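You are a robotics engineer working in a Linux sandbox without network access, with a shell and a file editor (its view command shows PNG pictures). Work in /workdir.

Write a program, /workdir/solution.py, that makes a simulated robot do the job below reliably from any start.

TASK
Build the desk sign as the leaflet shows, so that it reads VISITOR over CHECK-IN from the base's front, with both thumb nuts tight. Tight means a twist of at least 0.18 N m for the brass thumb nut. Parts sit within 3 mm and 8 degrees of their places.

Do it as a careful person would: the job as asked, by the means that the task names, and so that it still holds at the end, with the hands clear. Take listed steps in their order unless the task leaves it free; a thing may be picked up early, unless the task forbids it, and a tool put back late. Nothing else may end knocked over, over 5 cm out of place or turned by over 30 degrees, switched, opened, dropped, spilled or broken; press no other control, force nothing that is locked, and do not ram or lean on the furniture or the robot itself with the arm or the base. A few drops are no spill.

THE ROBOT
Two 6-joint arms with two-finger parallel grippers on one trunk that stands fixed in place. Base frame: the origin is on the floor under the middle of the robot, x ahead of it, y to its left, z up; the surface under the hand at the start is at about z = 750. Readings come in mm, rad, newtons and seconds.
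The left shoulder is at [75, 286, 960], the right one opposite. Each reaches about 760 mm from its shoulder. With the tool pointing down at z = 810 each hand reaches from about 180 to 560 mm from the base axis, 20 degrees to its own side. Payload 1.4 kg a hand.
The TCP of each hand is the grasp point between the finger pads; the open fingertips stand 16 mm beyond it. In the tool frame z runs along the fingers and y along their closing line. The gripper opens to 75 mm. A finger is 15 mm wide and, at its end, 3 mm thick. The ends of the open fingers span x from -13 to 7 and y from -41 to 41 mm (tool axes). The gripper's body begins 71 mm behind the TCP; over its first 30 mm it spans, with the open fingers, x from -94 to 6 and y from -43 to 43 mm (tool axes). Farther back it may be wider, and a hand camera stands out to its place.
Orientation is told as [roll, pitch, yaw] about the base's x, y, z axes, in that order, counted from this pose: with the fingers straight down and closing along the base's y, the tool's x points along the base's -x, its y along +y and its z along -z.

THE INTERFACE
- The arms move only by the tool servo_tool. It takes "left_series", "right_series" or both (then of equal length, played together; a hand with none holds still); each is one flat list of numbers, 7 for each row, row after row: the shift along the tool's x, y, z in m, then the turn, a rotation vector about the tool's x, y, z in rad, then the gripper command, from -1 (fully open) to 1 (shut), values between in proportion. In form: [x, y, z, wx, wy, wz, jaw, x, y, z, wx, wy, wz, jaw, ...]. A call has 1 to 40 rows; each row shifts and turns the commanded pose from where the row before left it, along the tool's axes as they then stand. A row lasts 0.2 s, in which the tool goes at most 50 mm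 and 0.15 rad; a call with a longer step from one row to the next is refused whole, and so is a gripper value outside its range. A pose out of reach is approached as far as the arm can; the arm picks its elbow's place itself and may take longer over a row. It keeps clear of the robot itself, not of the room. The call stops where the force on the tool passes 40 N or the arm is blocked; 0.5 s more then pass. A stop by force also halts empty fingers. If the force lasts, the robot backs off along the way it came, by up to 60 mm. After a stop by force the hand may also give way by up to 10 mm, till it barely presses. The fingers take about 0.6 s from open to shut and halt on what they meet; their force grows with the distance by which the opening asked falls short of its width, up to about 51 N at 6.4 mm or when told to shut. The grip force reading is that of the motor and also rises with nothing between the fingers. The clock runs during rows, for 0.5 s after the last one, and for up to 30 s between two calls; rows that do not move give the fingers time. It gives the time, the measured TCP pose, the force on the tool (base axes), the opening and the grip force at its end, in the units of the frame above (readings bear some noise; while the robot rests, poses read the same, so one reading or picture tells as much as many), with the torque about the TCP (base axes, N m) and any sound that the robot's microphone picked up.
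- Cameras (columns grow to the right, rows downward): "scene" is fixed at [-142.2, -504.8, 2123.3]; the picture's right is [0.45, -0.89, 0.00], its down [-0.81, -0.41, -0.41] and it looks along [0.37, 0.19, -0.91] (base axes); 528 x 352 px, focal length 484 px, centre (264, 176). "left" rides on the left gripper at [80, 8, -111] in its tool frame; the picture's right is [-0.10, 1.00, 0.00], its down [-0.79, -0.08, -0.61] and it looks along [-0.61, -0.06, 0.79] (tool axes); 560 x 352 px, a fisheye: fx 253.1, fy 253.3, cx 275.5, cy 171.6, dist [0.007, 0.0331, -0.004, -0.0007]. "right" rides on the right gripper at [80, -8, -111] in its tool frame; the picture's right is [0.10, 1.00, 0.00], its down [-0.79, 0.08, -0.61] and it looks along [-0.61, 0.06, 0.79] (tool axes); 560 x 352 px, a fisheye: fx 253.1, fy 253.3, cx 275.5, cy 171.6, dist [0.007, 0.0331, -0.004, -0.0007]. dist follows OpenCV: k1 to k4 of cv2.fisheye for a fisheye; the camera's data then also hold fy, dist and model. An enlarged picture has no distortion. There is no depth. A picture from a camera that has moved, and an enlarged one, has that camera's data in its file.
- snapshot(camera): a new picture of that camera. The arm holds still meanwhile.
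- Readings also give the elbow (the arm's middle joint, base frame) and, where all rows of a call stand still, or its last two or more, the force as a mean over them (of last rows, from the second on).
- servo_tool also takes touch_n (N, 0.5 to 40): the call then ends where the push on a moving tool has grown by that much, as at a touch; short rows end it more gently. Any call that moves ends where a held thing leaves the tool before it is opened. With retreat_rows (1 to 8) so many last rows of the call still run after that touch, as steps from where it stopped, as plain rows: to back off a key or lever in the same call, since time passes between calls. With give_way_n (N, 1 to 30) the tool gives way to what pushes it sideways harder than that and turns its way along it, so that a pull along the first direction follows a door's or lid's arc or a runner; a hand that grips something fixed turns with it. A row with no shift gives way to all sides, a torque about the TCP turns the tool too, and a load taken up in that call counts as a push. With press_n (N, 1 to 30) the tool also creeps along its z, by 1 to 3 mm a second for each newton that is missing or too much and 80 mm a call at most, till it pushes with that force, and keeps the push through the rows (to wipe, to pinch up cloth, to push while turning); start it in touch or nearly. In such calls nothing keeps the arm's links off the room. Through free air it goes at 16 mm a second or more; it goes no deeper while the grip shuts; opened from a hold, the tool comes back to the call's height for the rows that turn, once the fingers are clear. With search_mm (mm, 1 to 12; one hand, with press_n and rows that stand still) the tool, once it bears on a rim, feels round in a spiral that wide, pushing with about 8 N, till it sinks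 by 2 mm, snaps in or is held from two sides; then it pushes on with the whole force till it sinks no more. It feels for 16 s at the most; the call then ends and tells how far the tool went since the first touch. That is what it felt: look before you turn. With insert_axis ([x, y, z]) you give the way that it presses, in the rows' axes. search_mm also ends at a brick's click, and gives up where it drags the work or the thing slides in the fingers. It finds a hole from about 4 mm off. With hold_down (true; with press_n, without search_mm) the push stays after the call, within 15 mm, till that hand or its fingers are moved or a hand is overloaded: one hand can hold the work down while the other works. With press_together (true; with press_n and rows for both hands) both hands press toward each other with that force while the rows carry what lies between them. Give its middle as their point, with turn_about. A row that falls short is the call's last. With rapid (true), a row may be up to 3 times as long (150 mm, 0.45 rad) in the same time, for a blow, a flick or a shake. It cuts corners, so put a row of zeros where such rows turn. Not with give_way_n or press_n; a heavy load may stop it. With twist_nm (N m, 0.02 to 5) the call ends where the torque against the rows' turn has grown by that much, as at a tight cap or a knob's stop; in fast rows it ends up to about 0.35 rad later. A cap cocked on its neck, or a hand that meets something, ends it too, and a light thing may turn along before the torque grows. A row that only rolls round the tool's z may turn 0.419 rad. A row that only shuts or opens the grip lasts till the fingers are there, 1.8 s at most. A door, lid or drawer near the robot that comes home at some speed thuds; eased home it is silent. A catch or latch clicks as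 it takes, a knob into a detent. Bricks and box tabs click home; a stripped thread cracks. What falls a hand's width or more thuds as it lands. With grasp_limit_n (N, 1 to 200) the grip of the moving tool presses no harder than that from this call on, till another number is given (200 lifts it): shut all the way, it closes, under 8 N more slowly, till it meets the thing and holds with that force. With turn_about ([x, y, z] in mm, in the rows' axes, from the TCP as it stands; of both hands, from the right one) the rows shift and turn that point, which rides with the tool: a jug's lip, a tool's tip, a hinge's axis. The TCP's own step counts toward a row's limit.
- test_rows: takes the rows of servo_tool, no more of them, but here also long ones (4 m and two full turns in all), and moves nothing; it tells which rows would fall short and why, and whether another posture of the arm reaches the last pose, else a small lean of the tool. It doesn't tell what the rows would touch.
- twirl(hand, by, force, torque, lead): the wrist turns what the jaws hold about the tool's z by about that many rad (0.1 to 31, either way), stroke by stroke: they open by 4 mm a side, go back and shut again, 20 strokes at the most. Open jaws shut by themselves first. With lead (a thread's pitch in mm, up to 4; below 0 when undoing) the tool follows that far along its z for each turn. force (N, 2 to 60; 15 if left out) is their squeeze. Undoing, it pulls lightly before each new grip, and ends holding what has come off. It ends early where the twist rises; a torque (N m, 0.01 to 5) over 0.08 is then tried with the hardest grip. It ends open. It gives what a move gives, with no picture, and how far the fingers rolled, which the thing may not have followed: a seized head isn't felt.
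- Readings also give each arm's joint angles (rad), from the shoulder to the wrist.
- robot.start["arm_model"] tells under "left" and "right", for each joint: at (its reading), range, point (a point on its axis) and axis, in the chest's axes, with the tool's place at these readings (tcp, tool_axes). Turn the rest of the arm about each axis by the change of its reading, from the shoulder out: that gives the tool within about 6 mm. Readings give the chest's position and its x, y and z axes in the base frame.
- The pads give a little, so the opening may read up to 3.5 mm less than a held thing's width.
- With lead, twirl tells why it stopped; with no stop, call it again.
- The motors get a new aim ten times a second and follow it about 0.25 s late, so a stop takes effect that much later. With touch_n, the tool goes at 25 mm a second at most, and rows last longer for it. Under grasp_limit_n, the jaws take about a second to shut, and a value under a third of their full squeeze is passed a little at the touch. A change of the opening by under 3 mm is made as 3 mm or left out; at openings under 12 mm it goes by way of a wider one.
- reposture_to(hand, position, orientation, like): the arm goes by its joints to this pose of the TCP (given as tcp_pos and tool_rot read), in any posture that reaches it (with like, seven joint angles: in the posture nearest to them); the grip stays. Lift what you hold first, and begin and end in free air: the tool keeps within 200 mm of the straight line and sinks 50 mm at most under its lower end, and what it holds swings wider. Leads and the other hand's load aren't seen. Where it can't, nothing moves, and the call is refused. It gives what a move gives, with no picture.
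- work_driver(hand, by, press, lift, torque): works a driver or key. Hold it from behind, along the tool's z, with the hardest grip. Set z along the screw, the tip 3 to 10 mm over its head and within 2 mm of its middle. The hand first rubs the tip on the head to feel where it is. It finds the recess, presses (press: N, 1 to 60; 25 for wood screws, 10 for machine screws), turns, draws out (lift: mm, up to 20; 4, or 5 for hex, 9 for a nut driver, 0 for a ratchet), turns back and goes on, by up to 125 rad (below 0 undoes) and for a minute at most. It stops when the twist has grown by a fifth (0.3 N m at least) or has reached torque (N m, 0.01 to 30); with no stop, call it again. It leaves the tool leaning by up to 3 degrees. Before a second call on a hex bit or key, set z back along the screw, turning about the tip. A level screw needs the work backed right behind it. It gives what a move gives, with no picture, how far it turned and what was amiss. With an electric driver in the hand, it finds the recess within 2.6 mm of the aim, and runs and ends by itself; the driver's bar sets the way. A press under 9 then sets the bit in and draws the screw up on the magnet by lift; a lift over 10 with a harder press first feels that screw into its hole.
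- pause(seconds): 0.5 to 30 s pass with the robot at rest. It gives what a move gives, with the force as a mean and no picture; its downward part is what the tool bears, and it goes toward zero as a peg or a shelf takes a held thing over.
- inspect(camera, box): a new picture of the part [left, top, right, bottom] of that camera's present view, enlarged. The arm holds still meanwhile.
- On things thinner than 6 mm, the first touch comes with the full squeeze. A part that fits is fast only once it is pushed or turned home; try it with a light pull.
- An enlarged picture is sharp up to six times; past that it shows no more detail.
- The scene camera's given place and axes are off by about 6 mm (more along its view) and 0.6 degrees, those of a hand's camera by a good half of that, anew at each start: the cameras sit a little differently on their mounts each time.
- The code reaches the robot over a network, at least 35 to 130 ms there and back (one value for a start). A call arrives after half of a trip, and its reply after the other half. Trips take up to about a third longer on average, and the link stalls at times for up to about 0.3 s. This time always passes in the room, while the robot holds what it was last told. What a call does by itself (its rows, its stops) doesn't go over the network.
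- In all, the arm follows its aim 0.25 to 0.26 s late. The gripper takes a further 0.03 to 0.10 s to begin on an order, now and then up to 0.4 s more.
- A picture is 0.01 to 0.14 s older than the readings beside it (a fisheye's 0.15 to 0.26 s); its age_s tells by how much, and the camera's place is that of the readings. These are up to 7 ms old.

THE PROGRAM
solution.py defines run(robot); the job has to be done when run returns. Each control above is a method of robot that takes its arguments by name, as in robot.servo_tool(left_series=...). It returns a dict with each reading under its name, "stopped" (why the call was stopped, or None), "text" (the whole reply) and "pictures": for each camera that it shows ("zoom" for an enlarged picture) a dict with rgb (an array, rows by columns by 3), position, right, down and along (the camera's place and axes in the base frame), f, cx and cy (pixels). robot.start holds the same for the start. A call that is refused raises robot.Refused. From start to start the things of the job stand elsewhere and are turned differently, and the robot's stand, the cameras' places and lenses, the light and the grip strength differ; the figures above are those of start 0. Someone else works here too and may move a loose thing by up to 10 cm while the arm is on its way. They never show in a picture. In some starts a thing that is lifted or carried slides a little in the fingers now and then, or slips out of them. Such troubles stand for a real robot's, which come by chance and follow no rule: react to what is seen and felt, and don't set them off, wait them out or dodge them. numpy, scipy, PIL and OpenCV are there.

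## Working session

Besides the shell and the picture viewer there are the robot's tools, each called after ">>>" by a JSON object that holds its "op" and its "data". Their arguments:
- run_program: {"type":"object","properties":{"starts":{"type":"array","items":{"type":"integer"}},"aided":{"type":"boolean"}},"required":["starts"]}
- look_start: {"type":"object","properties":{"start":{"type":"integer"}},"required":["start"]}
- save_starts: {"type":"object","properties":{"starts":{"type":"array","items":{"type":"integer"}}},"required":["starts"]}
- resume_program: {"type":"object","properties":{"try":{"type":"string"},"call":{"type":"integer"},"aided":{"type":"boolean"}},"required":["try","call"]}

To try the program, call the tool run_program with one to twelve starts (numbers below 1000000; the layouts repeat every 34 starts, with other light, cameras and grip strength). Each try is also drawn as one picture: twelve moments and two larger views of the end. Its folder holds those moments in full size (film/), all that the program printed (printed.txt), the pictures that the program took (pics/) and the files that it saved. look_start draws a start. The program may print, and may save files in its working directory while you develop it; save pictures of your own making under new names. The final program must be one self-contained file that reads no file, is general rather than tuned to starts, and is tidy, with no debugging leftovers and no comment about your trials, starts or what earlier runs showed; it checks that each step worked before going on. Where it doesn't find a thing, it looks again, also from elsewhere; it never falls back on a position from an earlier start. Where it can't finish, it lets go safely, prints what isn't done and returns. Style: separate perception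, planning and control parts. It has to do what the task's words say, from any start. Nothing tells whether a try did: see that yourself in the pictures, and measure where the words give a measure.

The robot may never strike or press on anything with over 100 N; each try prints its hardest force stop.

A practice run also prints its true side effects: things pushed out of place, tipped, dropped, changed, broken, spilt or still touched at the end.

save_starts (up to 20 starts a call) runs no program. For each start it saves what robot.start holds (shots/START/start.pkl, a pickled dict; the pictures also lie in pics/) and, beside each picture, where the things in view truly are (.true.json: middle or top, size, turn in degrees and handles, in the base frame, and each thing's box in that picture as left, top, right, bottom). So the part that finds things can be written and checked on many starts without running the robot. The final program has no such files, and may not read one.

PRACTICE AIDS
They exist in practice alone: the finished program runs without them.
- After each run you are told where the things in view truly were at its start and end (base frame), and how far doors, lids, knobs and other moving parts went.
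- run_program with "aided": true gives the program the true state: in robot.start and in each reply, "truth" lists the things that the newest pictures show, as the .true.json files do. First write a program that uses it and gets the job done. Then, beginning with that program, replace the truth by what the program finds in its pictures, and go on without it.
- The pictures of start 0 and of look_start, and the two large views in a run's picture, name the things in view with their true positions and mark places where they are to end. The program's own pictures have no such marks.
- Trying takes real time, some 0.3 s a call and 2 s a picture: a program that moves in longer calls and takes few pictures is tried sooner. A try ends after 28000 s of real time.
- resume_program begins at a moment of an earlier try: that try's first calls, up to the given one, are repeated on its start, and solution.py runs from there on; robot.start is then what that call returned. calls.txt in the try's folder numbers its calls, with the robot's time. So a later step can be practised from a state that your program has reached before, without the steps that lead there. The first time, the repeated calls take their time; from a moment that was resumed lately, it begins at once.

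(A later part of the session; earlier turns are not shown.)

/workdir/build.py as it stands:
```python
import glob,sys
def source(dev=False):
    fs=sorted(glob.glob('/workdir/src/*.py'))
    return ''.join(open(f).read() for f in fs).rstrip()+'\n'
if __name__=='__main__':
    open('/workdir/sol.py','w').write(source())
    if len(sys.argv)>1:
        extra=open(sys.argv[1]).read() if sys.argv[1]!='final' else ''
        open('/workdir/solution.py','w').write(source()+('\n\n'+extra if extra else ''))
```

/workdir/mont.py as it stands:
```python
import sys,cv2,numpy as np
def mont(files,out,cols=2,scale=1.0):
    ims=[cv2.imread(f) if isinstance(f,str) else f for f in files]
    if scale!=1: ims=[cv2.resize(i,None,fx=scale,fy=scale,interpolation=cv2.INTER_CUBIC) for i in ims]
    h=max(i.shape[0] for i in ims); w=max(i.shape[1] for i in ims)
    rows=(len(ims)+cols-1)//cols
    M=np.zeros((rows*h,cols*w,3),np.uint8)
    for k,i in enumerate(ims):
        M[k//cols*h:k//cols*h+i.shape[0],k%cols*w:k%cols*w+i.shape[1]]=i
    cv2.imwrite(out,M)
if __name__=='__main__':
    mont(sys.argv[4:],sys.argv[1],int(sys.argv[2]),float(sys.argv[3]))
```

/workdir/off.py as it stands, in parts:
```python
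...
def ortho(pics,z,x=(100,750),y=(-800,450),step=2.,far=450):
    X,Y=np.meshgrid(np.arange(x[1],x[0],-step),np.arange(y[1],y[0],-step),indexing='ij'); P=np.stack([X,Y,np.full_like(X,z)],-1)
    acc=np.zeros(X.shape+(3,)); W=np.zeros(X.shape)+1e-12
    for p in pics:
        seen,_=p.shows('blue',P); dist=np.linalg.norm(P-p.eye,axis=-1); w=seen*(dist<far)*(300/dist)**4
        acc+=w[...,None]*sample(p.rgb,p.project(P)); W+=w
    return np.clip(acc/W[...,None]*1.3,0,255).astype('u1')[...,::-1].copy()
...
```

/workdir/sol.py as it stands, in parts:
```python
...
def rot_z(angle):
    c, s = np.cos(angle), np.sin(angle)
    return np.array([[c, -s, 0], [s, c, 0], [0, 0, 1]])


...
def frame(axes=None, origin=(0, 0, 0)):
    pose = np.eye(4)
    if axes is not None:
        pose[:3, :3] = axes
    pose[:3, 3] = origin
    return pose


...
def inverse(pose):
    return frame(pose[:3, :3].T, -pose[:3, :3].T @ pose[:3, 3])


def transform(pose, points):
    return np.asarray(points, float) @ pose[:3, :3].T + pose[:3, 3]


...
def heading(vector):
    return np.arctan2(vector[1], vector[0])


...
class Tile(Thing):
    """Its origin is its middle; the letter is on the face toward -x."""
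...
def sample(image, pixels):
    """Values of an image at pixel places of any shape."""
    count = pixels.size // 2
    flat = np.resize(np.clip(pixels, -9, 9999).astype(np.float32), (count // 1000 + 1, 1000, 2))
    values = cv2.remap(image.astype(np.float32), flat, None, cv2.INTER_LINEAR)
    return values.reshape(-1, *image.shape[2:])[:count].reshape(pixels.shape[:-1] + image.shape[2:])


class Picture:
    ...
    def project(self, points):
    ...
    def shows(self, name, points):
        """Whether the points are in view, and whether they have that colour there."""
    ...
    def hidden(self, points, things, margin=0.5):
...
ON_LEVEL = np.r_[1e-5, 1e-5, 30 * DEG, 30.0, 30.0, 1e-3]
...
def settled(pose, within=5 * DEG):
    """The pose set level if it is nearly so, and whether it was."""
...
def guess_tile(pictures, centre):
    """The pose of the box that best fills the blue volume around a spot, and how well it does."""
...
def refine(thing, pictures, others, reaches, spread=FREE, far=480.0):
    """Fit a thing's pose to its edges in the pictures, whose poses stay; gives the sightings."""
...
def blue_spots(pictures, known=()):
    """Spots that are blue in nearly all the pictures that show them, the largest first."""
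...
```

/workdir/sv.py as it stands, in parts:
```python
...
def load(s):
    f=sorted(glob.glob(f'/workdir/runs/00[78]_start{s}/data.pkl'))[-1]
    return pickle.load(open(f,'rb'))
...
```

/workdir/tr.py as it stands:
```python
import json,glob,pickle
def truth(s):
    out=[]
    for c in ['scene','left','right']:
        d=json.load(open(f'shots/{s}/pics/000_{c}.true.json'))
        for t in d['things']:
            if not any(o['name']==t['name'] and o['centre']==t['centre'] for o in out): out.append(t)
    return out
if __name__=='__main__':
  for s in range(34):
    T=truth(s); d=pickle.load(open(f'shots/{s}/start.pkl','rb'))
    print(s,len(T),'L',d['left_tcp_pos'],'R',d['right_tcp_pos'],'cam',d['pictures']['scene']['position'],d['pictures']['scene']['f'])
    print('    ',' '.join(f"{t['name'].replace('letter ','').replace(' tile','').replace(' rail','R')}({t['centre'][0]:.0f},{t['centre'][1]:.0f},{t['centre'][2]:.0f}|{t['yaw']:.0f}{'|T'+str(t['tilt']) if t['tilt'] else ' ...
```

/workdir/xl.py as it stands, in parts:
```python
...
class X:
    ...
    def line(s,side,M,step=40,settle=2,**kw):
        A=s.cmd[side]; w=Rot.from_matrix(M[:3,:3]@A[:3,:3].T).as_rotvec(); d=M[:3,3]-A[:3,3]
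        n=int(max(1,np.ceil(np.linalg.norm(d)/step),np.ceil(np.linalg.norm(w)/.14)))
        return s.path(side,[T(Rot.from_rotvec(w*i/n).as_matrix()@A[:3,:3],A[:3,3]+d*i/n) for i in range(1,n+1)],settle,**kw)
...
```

View /workdir/v/a.png

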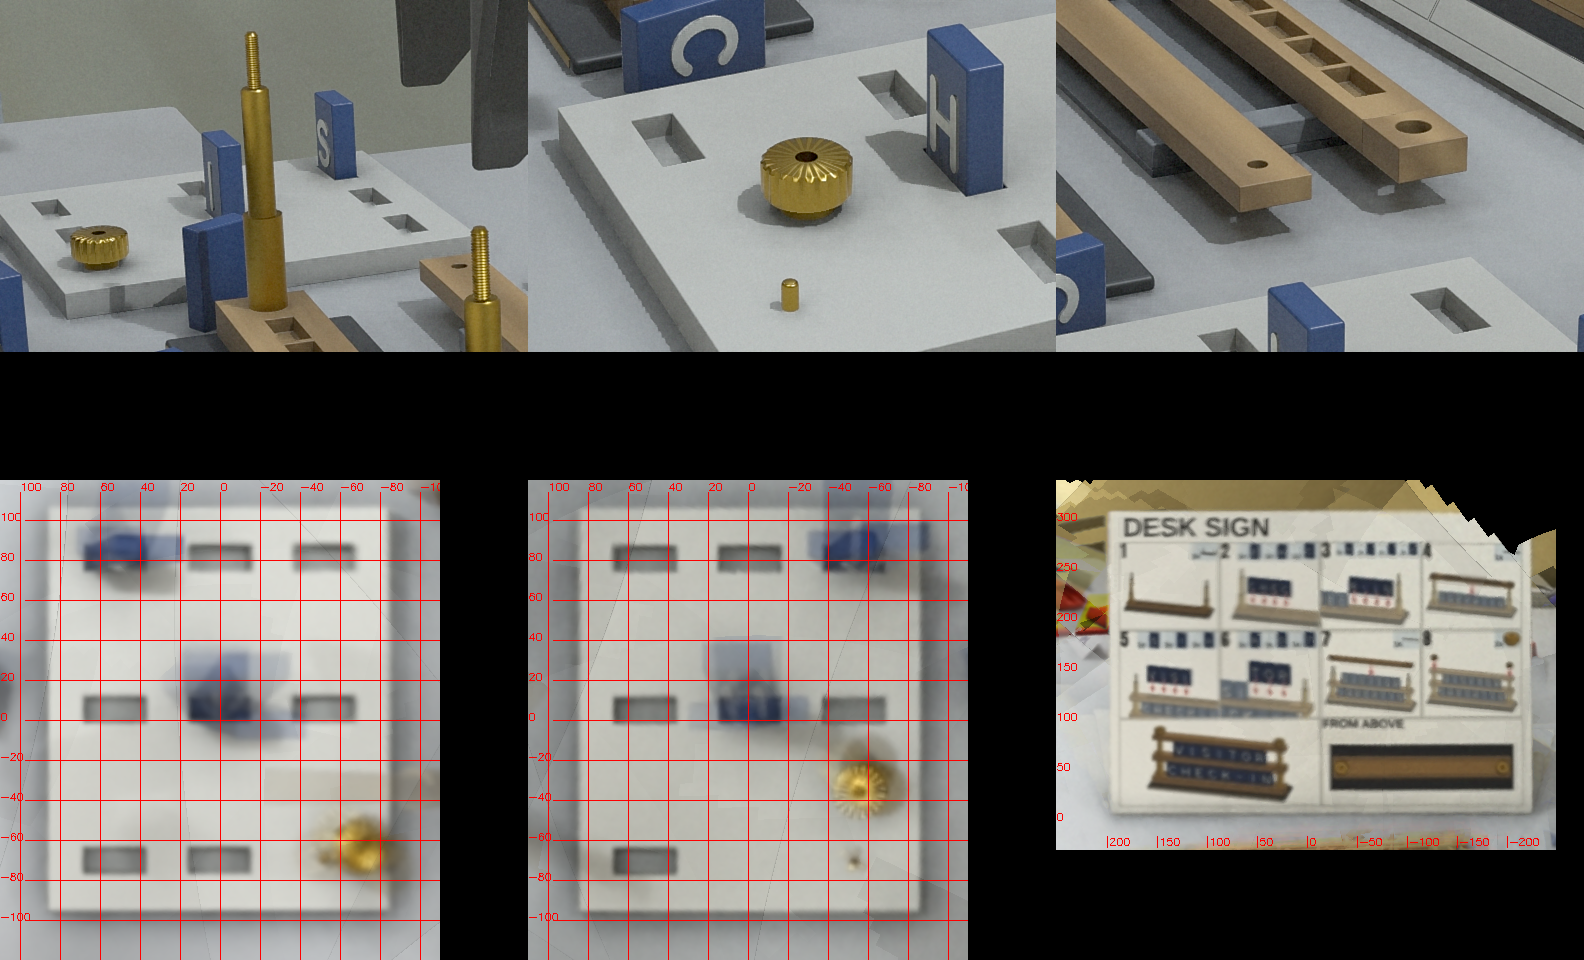

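```bash
cd /workdir && cat > t2.py <<'EOF'
from off import *
y,z=np.meshgrid(np.arange(15,-15,-.2),np.arange(24,-24,-.2)); F=np.stack([np.full_like(y,-6.8),y,z],-1)
acc={}
for s in range(23):
    arms,pics,zoom,base,rails,tiles=pickle.load(open(f'/tmp/true{s}.pkl','rb')); allp=pics['left']+pics['right']
    if s in (1,3,5,7,10,18,22,11,14,2,6,13,21,16):
        C=np.array([t.place for t in tiles])
    C=np.array([t.place for t in tiles])
    extra=[]
    for sp in blue_spots(allp,tiles):
        pose,sc=guess_tile(allp,sp)
        if sc>.45 and abs(pose[2,2])>.97:
            for flip in (0,1):
                q=Tile(settled(pose,.3)[0]); q.pose=frame(rot_z(heading(q.pose[:3,0])+flip*np.pi),q.place); refine(q,allp,tiles,(3,2),np.r_[ON_LEVEL[:5],5]); q.name='letter r'; extra.append(q)
    for t in tiles+extra:
        for p in allp:
            e=transform(inverse(t.pose),p.eye); d=np.linalg.norm(e); c=-e[0]/d
            if c>.45 and d<400:
                P=transform(t.pose,F)
                if p.shows('open',P[::20,::20])[0].all() and not p.hidden(P[::20,::20],[q for q in tiles if q is not t]+[base]).any():
                    im=sample(p.rgb,p.project(P))[...,0]; r=np.percentile(im[50:190,20:130],97)/np.percentile(im,30)
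                    if r>1.6: acc.setdefault(t.name[:8],[]).append((im-np.percentile(im,30))/(np.percentile(im[50:190,20:130],97)-np.percentile(im,30)))
ims=[]
for k in sorted(acc):
    im=cv2.cvtColor(cv2.resize(np.clip(np.median(acc[k],0)*220,0,255).astype('u1'),None,fx=1.6,fy=1.6),cv2.COLOR_GRAY2BGR)
    for a in range(-10,15,5): cv2.line(im,((a+15)*8,0),((a+15)*8,384),(0,0,200 if a else 255),1)
    for a in range(-20,25,5): cv2.line(im,(0,(24-a)*8),(240,(24-a)*8),(0,0,200) if a else (0,255,0),1)
    ims.append(im); print(k,len(acc[k]),end='; ')
arms,pics,zoom,base,rails,tiles=pickle.load(open(f'/tmp/true3.pkl','rb')); allp=pics['left']+pics['right']
mont(ims,'v/a.png',6,1)
mont([np.clip(ortho(allp,z,x=(40,220),y=(-450,480),step=1.2,far=500)*1.5,0,255).astype('u1') for z in (750,770,790,810)],'v/b.png',2,1)
EOF
python t2.py; python mont.py v/a.png 1 1 v/a.png v/b.png
```

```text
dash til 8; letter c 17; letter e 6; letter h 27; letter i 40; letter k 5; letter n 5; letter o 5; letter r 17; letter s 32; letter t 14; letter v 13; 
```

View /workdir/v/a.png

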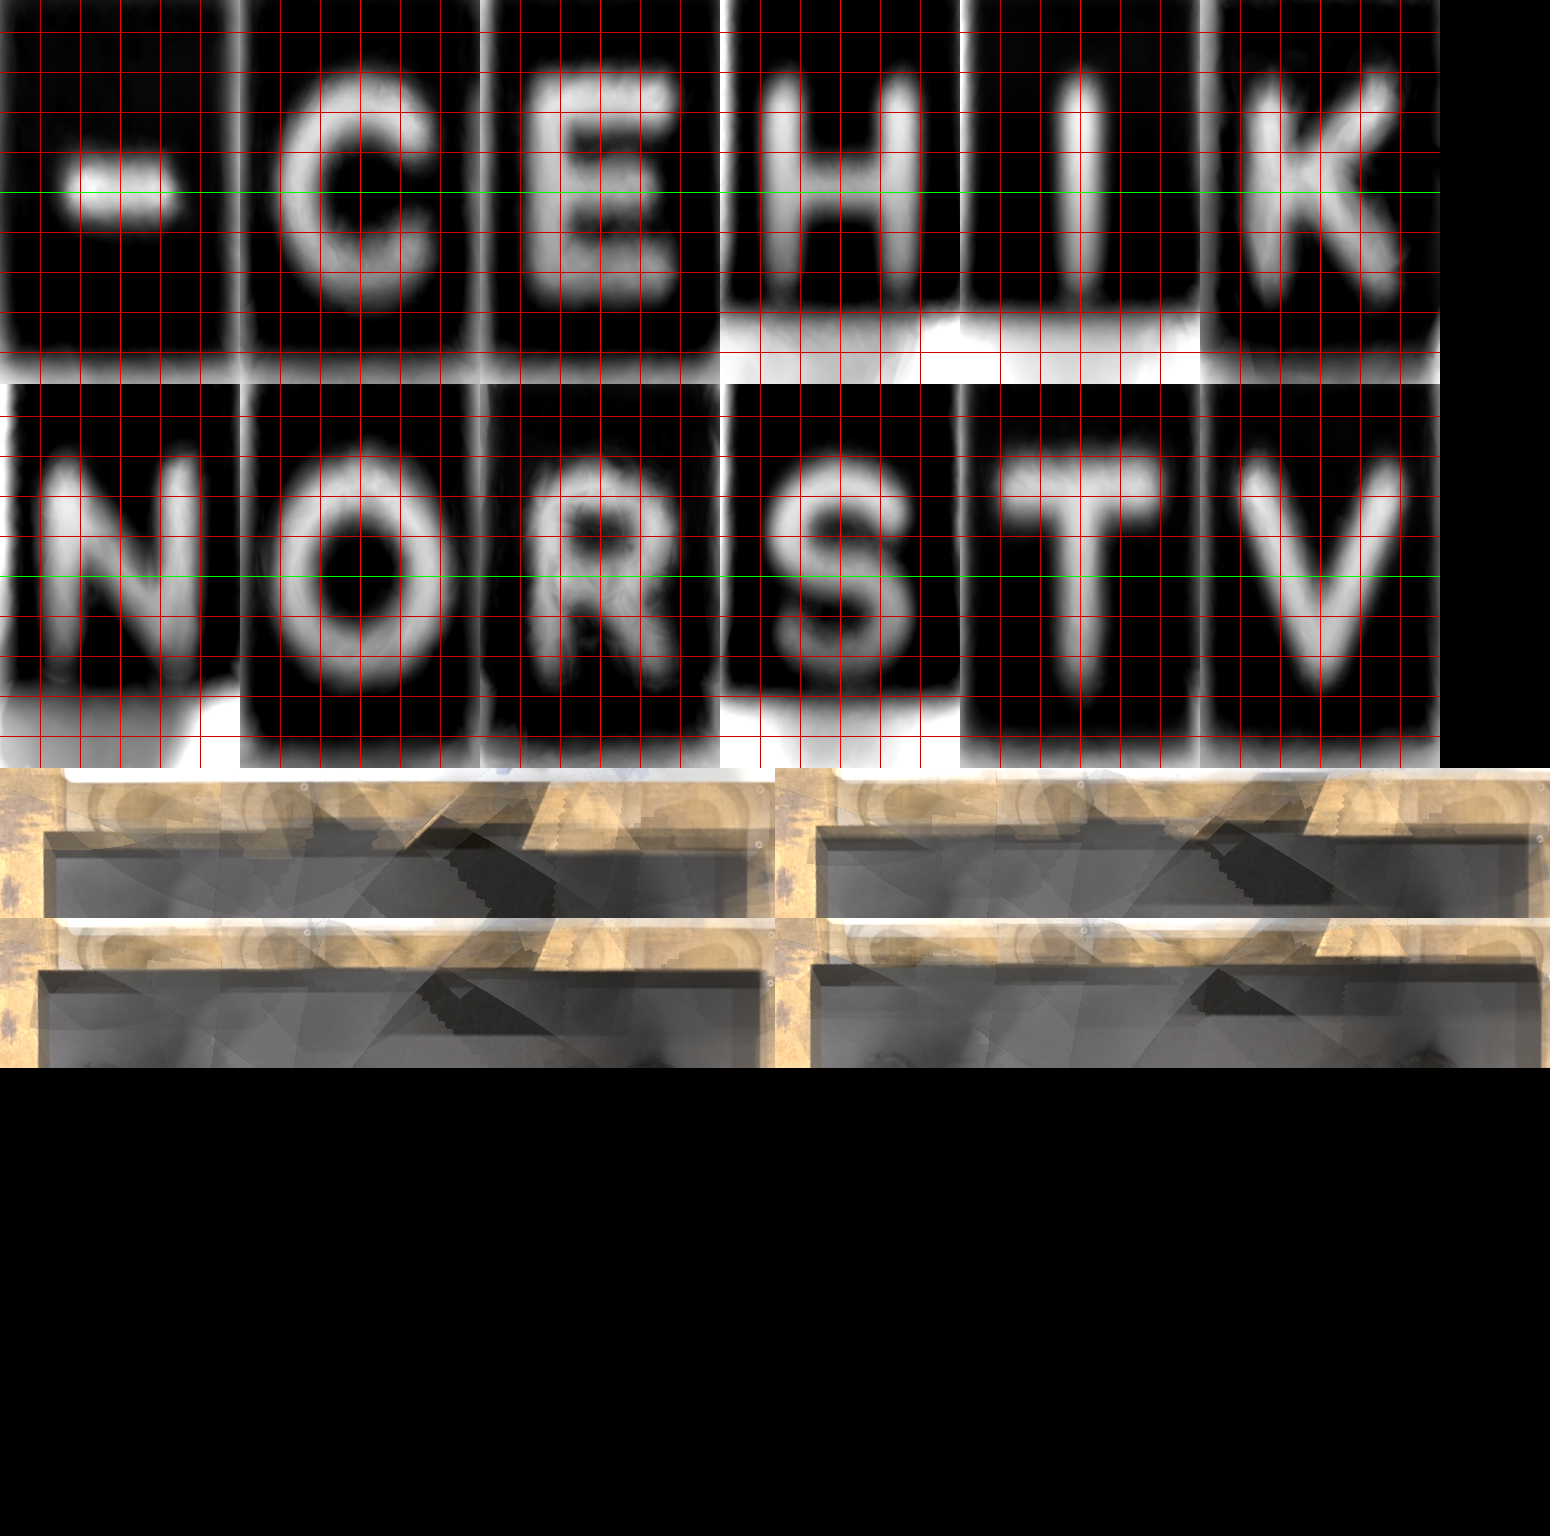

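```bash
cd /workdir && cat > t2.py <<'EOF'
from off import *
ims=[]
for s in (3,6):
    arms,pics,zoom,base,rails,tiles=pickle.load(open(f'/tmp/true{s}.pkl','rb')); allp=pics['left']+pics['right']
    for z in (800,820,830,840,860):
        o=np.clip(np.hstack([ortho(allp,z,x=(80,200),y=y,step=1,far=500) for y in ((330,480),(-470,-320))])*1.8,0,255).astype('u1').copy()
        cv2.putText(o,str(z),(130,12),0,.4,(0,0,255))
        for k in (160,120): cv2.line(o,(0,200-k),(8,200-k),(0,0,255))
        for k in (40,260+0): cv2.line(o,(k+(10 if k>100 else 0),0),(k+(10 if k>100 else 0),8),(0,0,255))
        ims.append(o)
mont(ims,'v/a.png',5,1)
EOF
python t2.py
```

```text
(no output)
```

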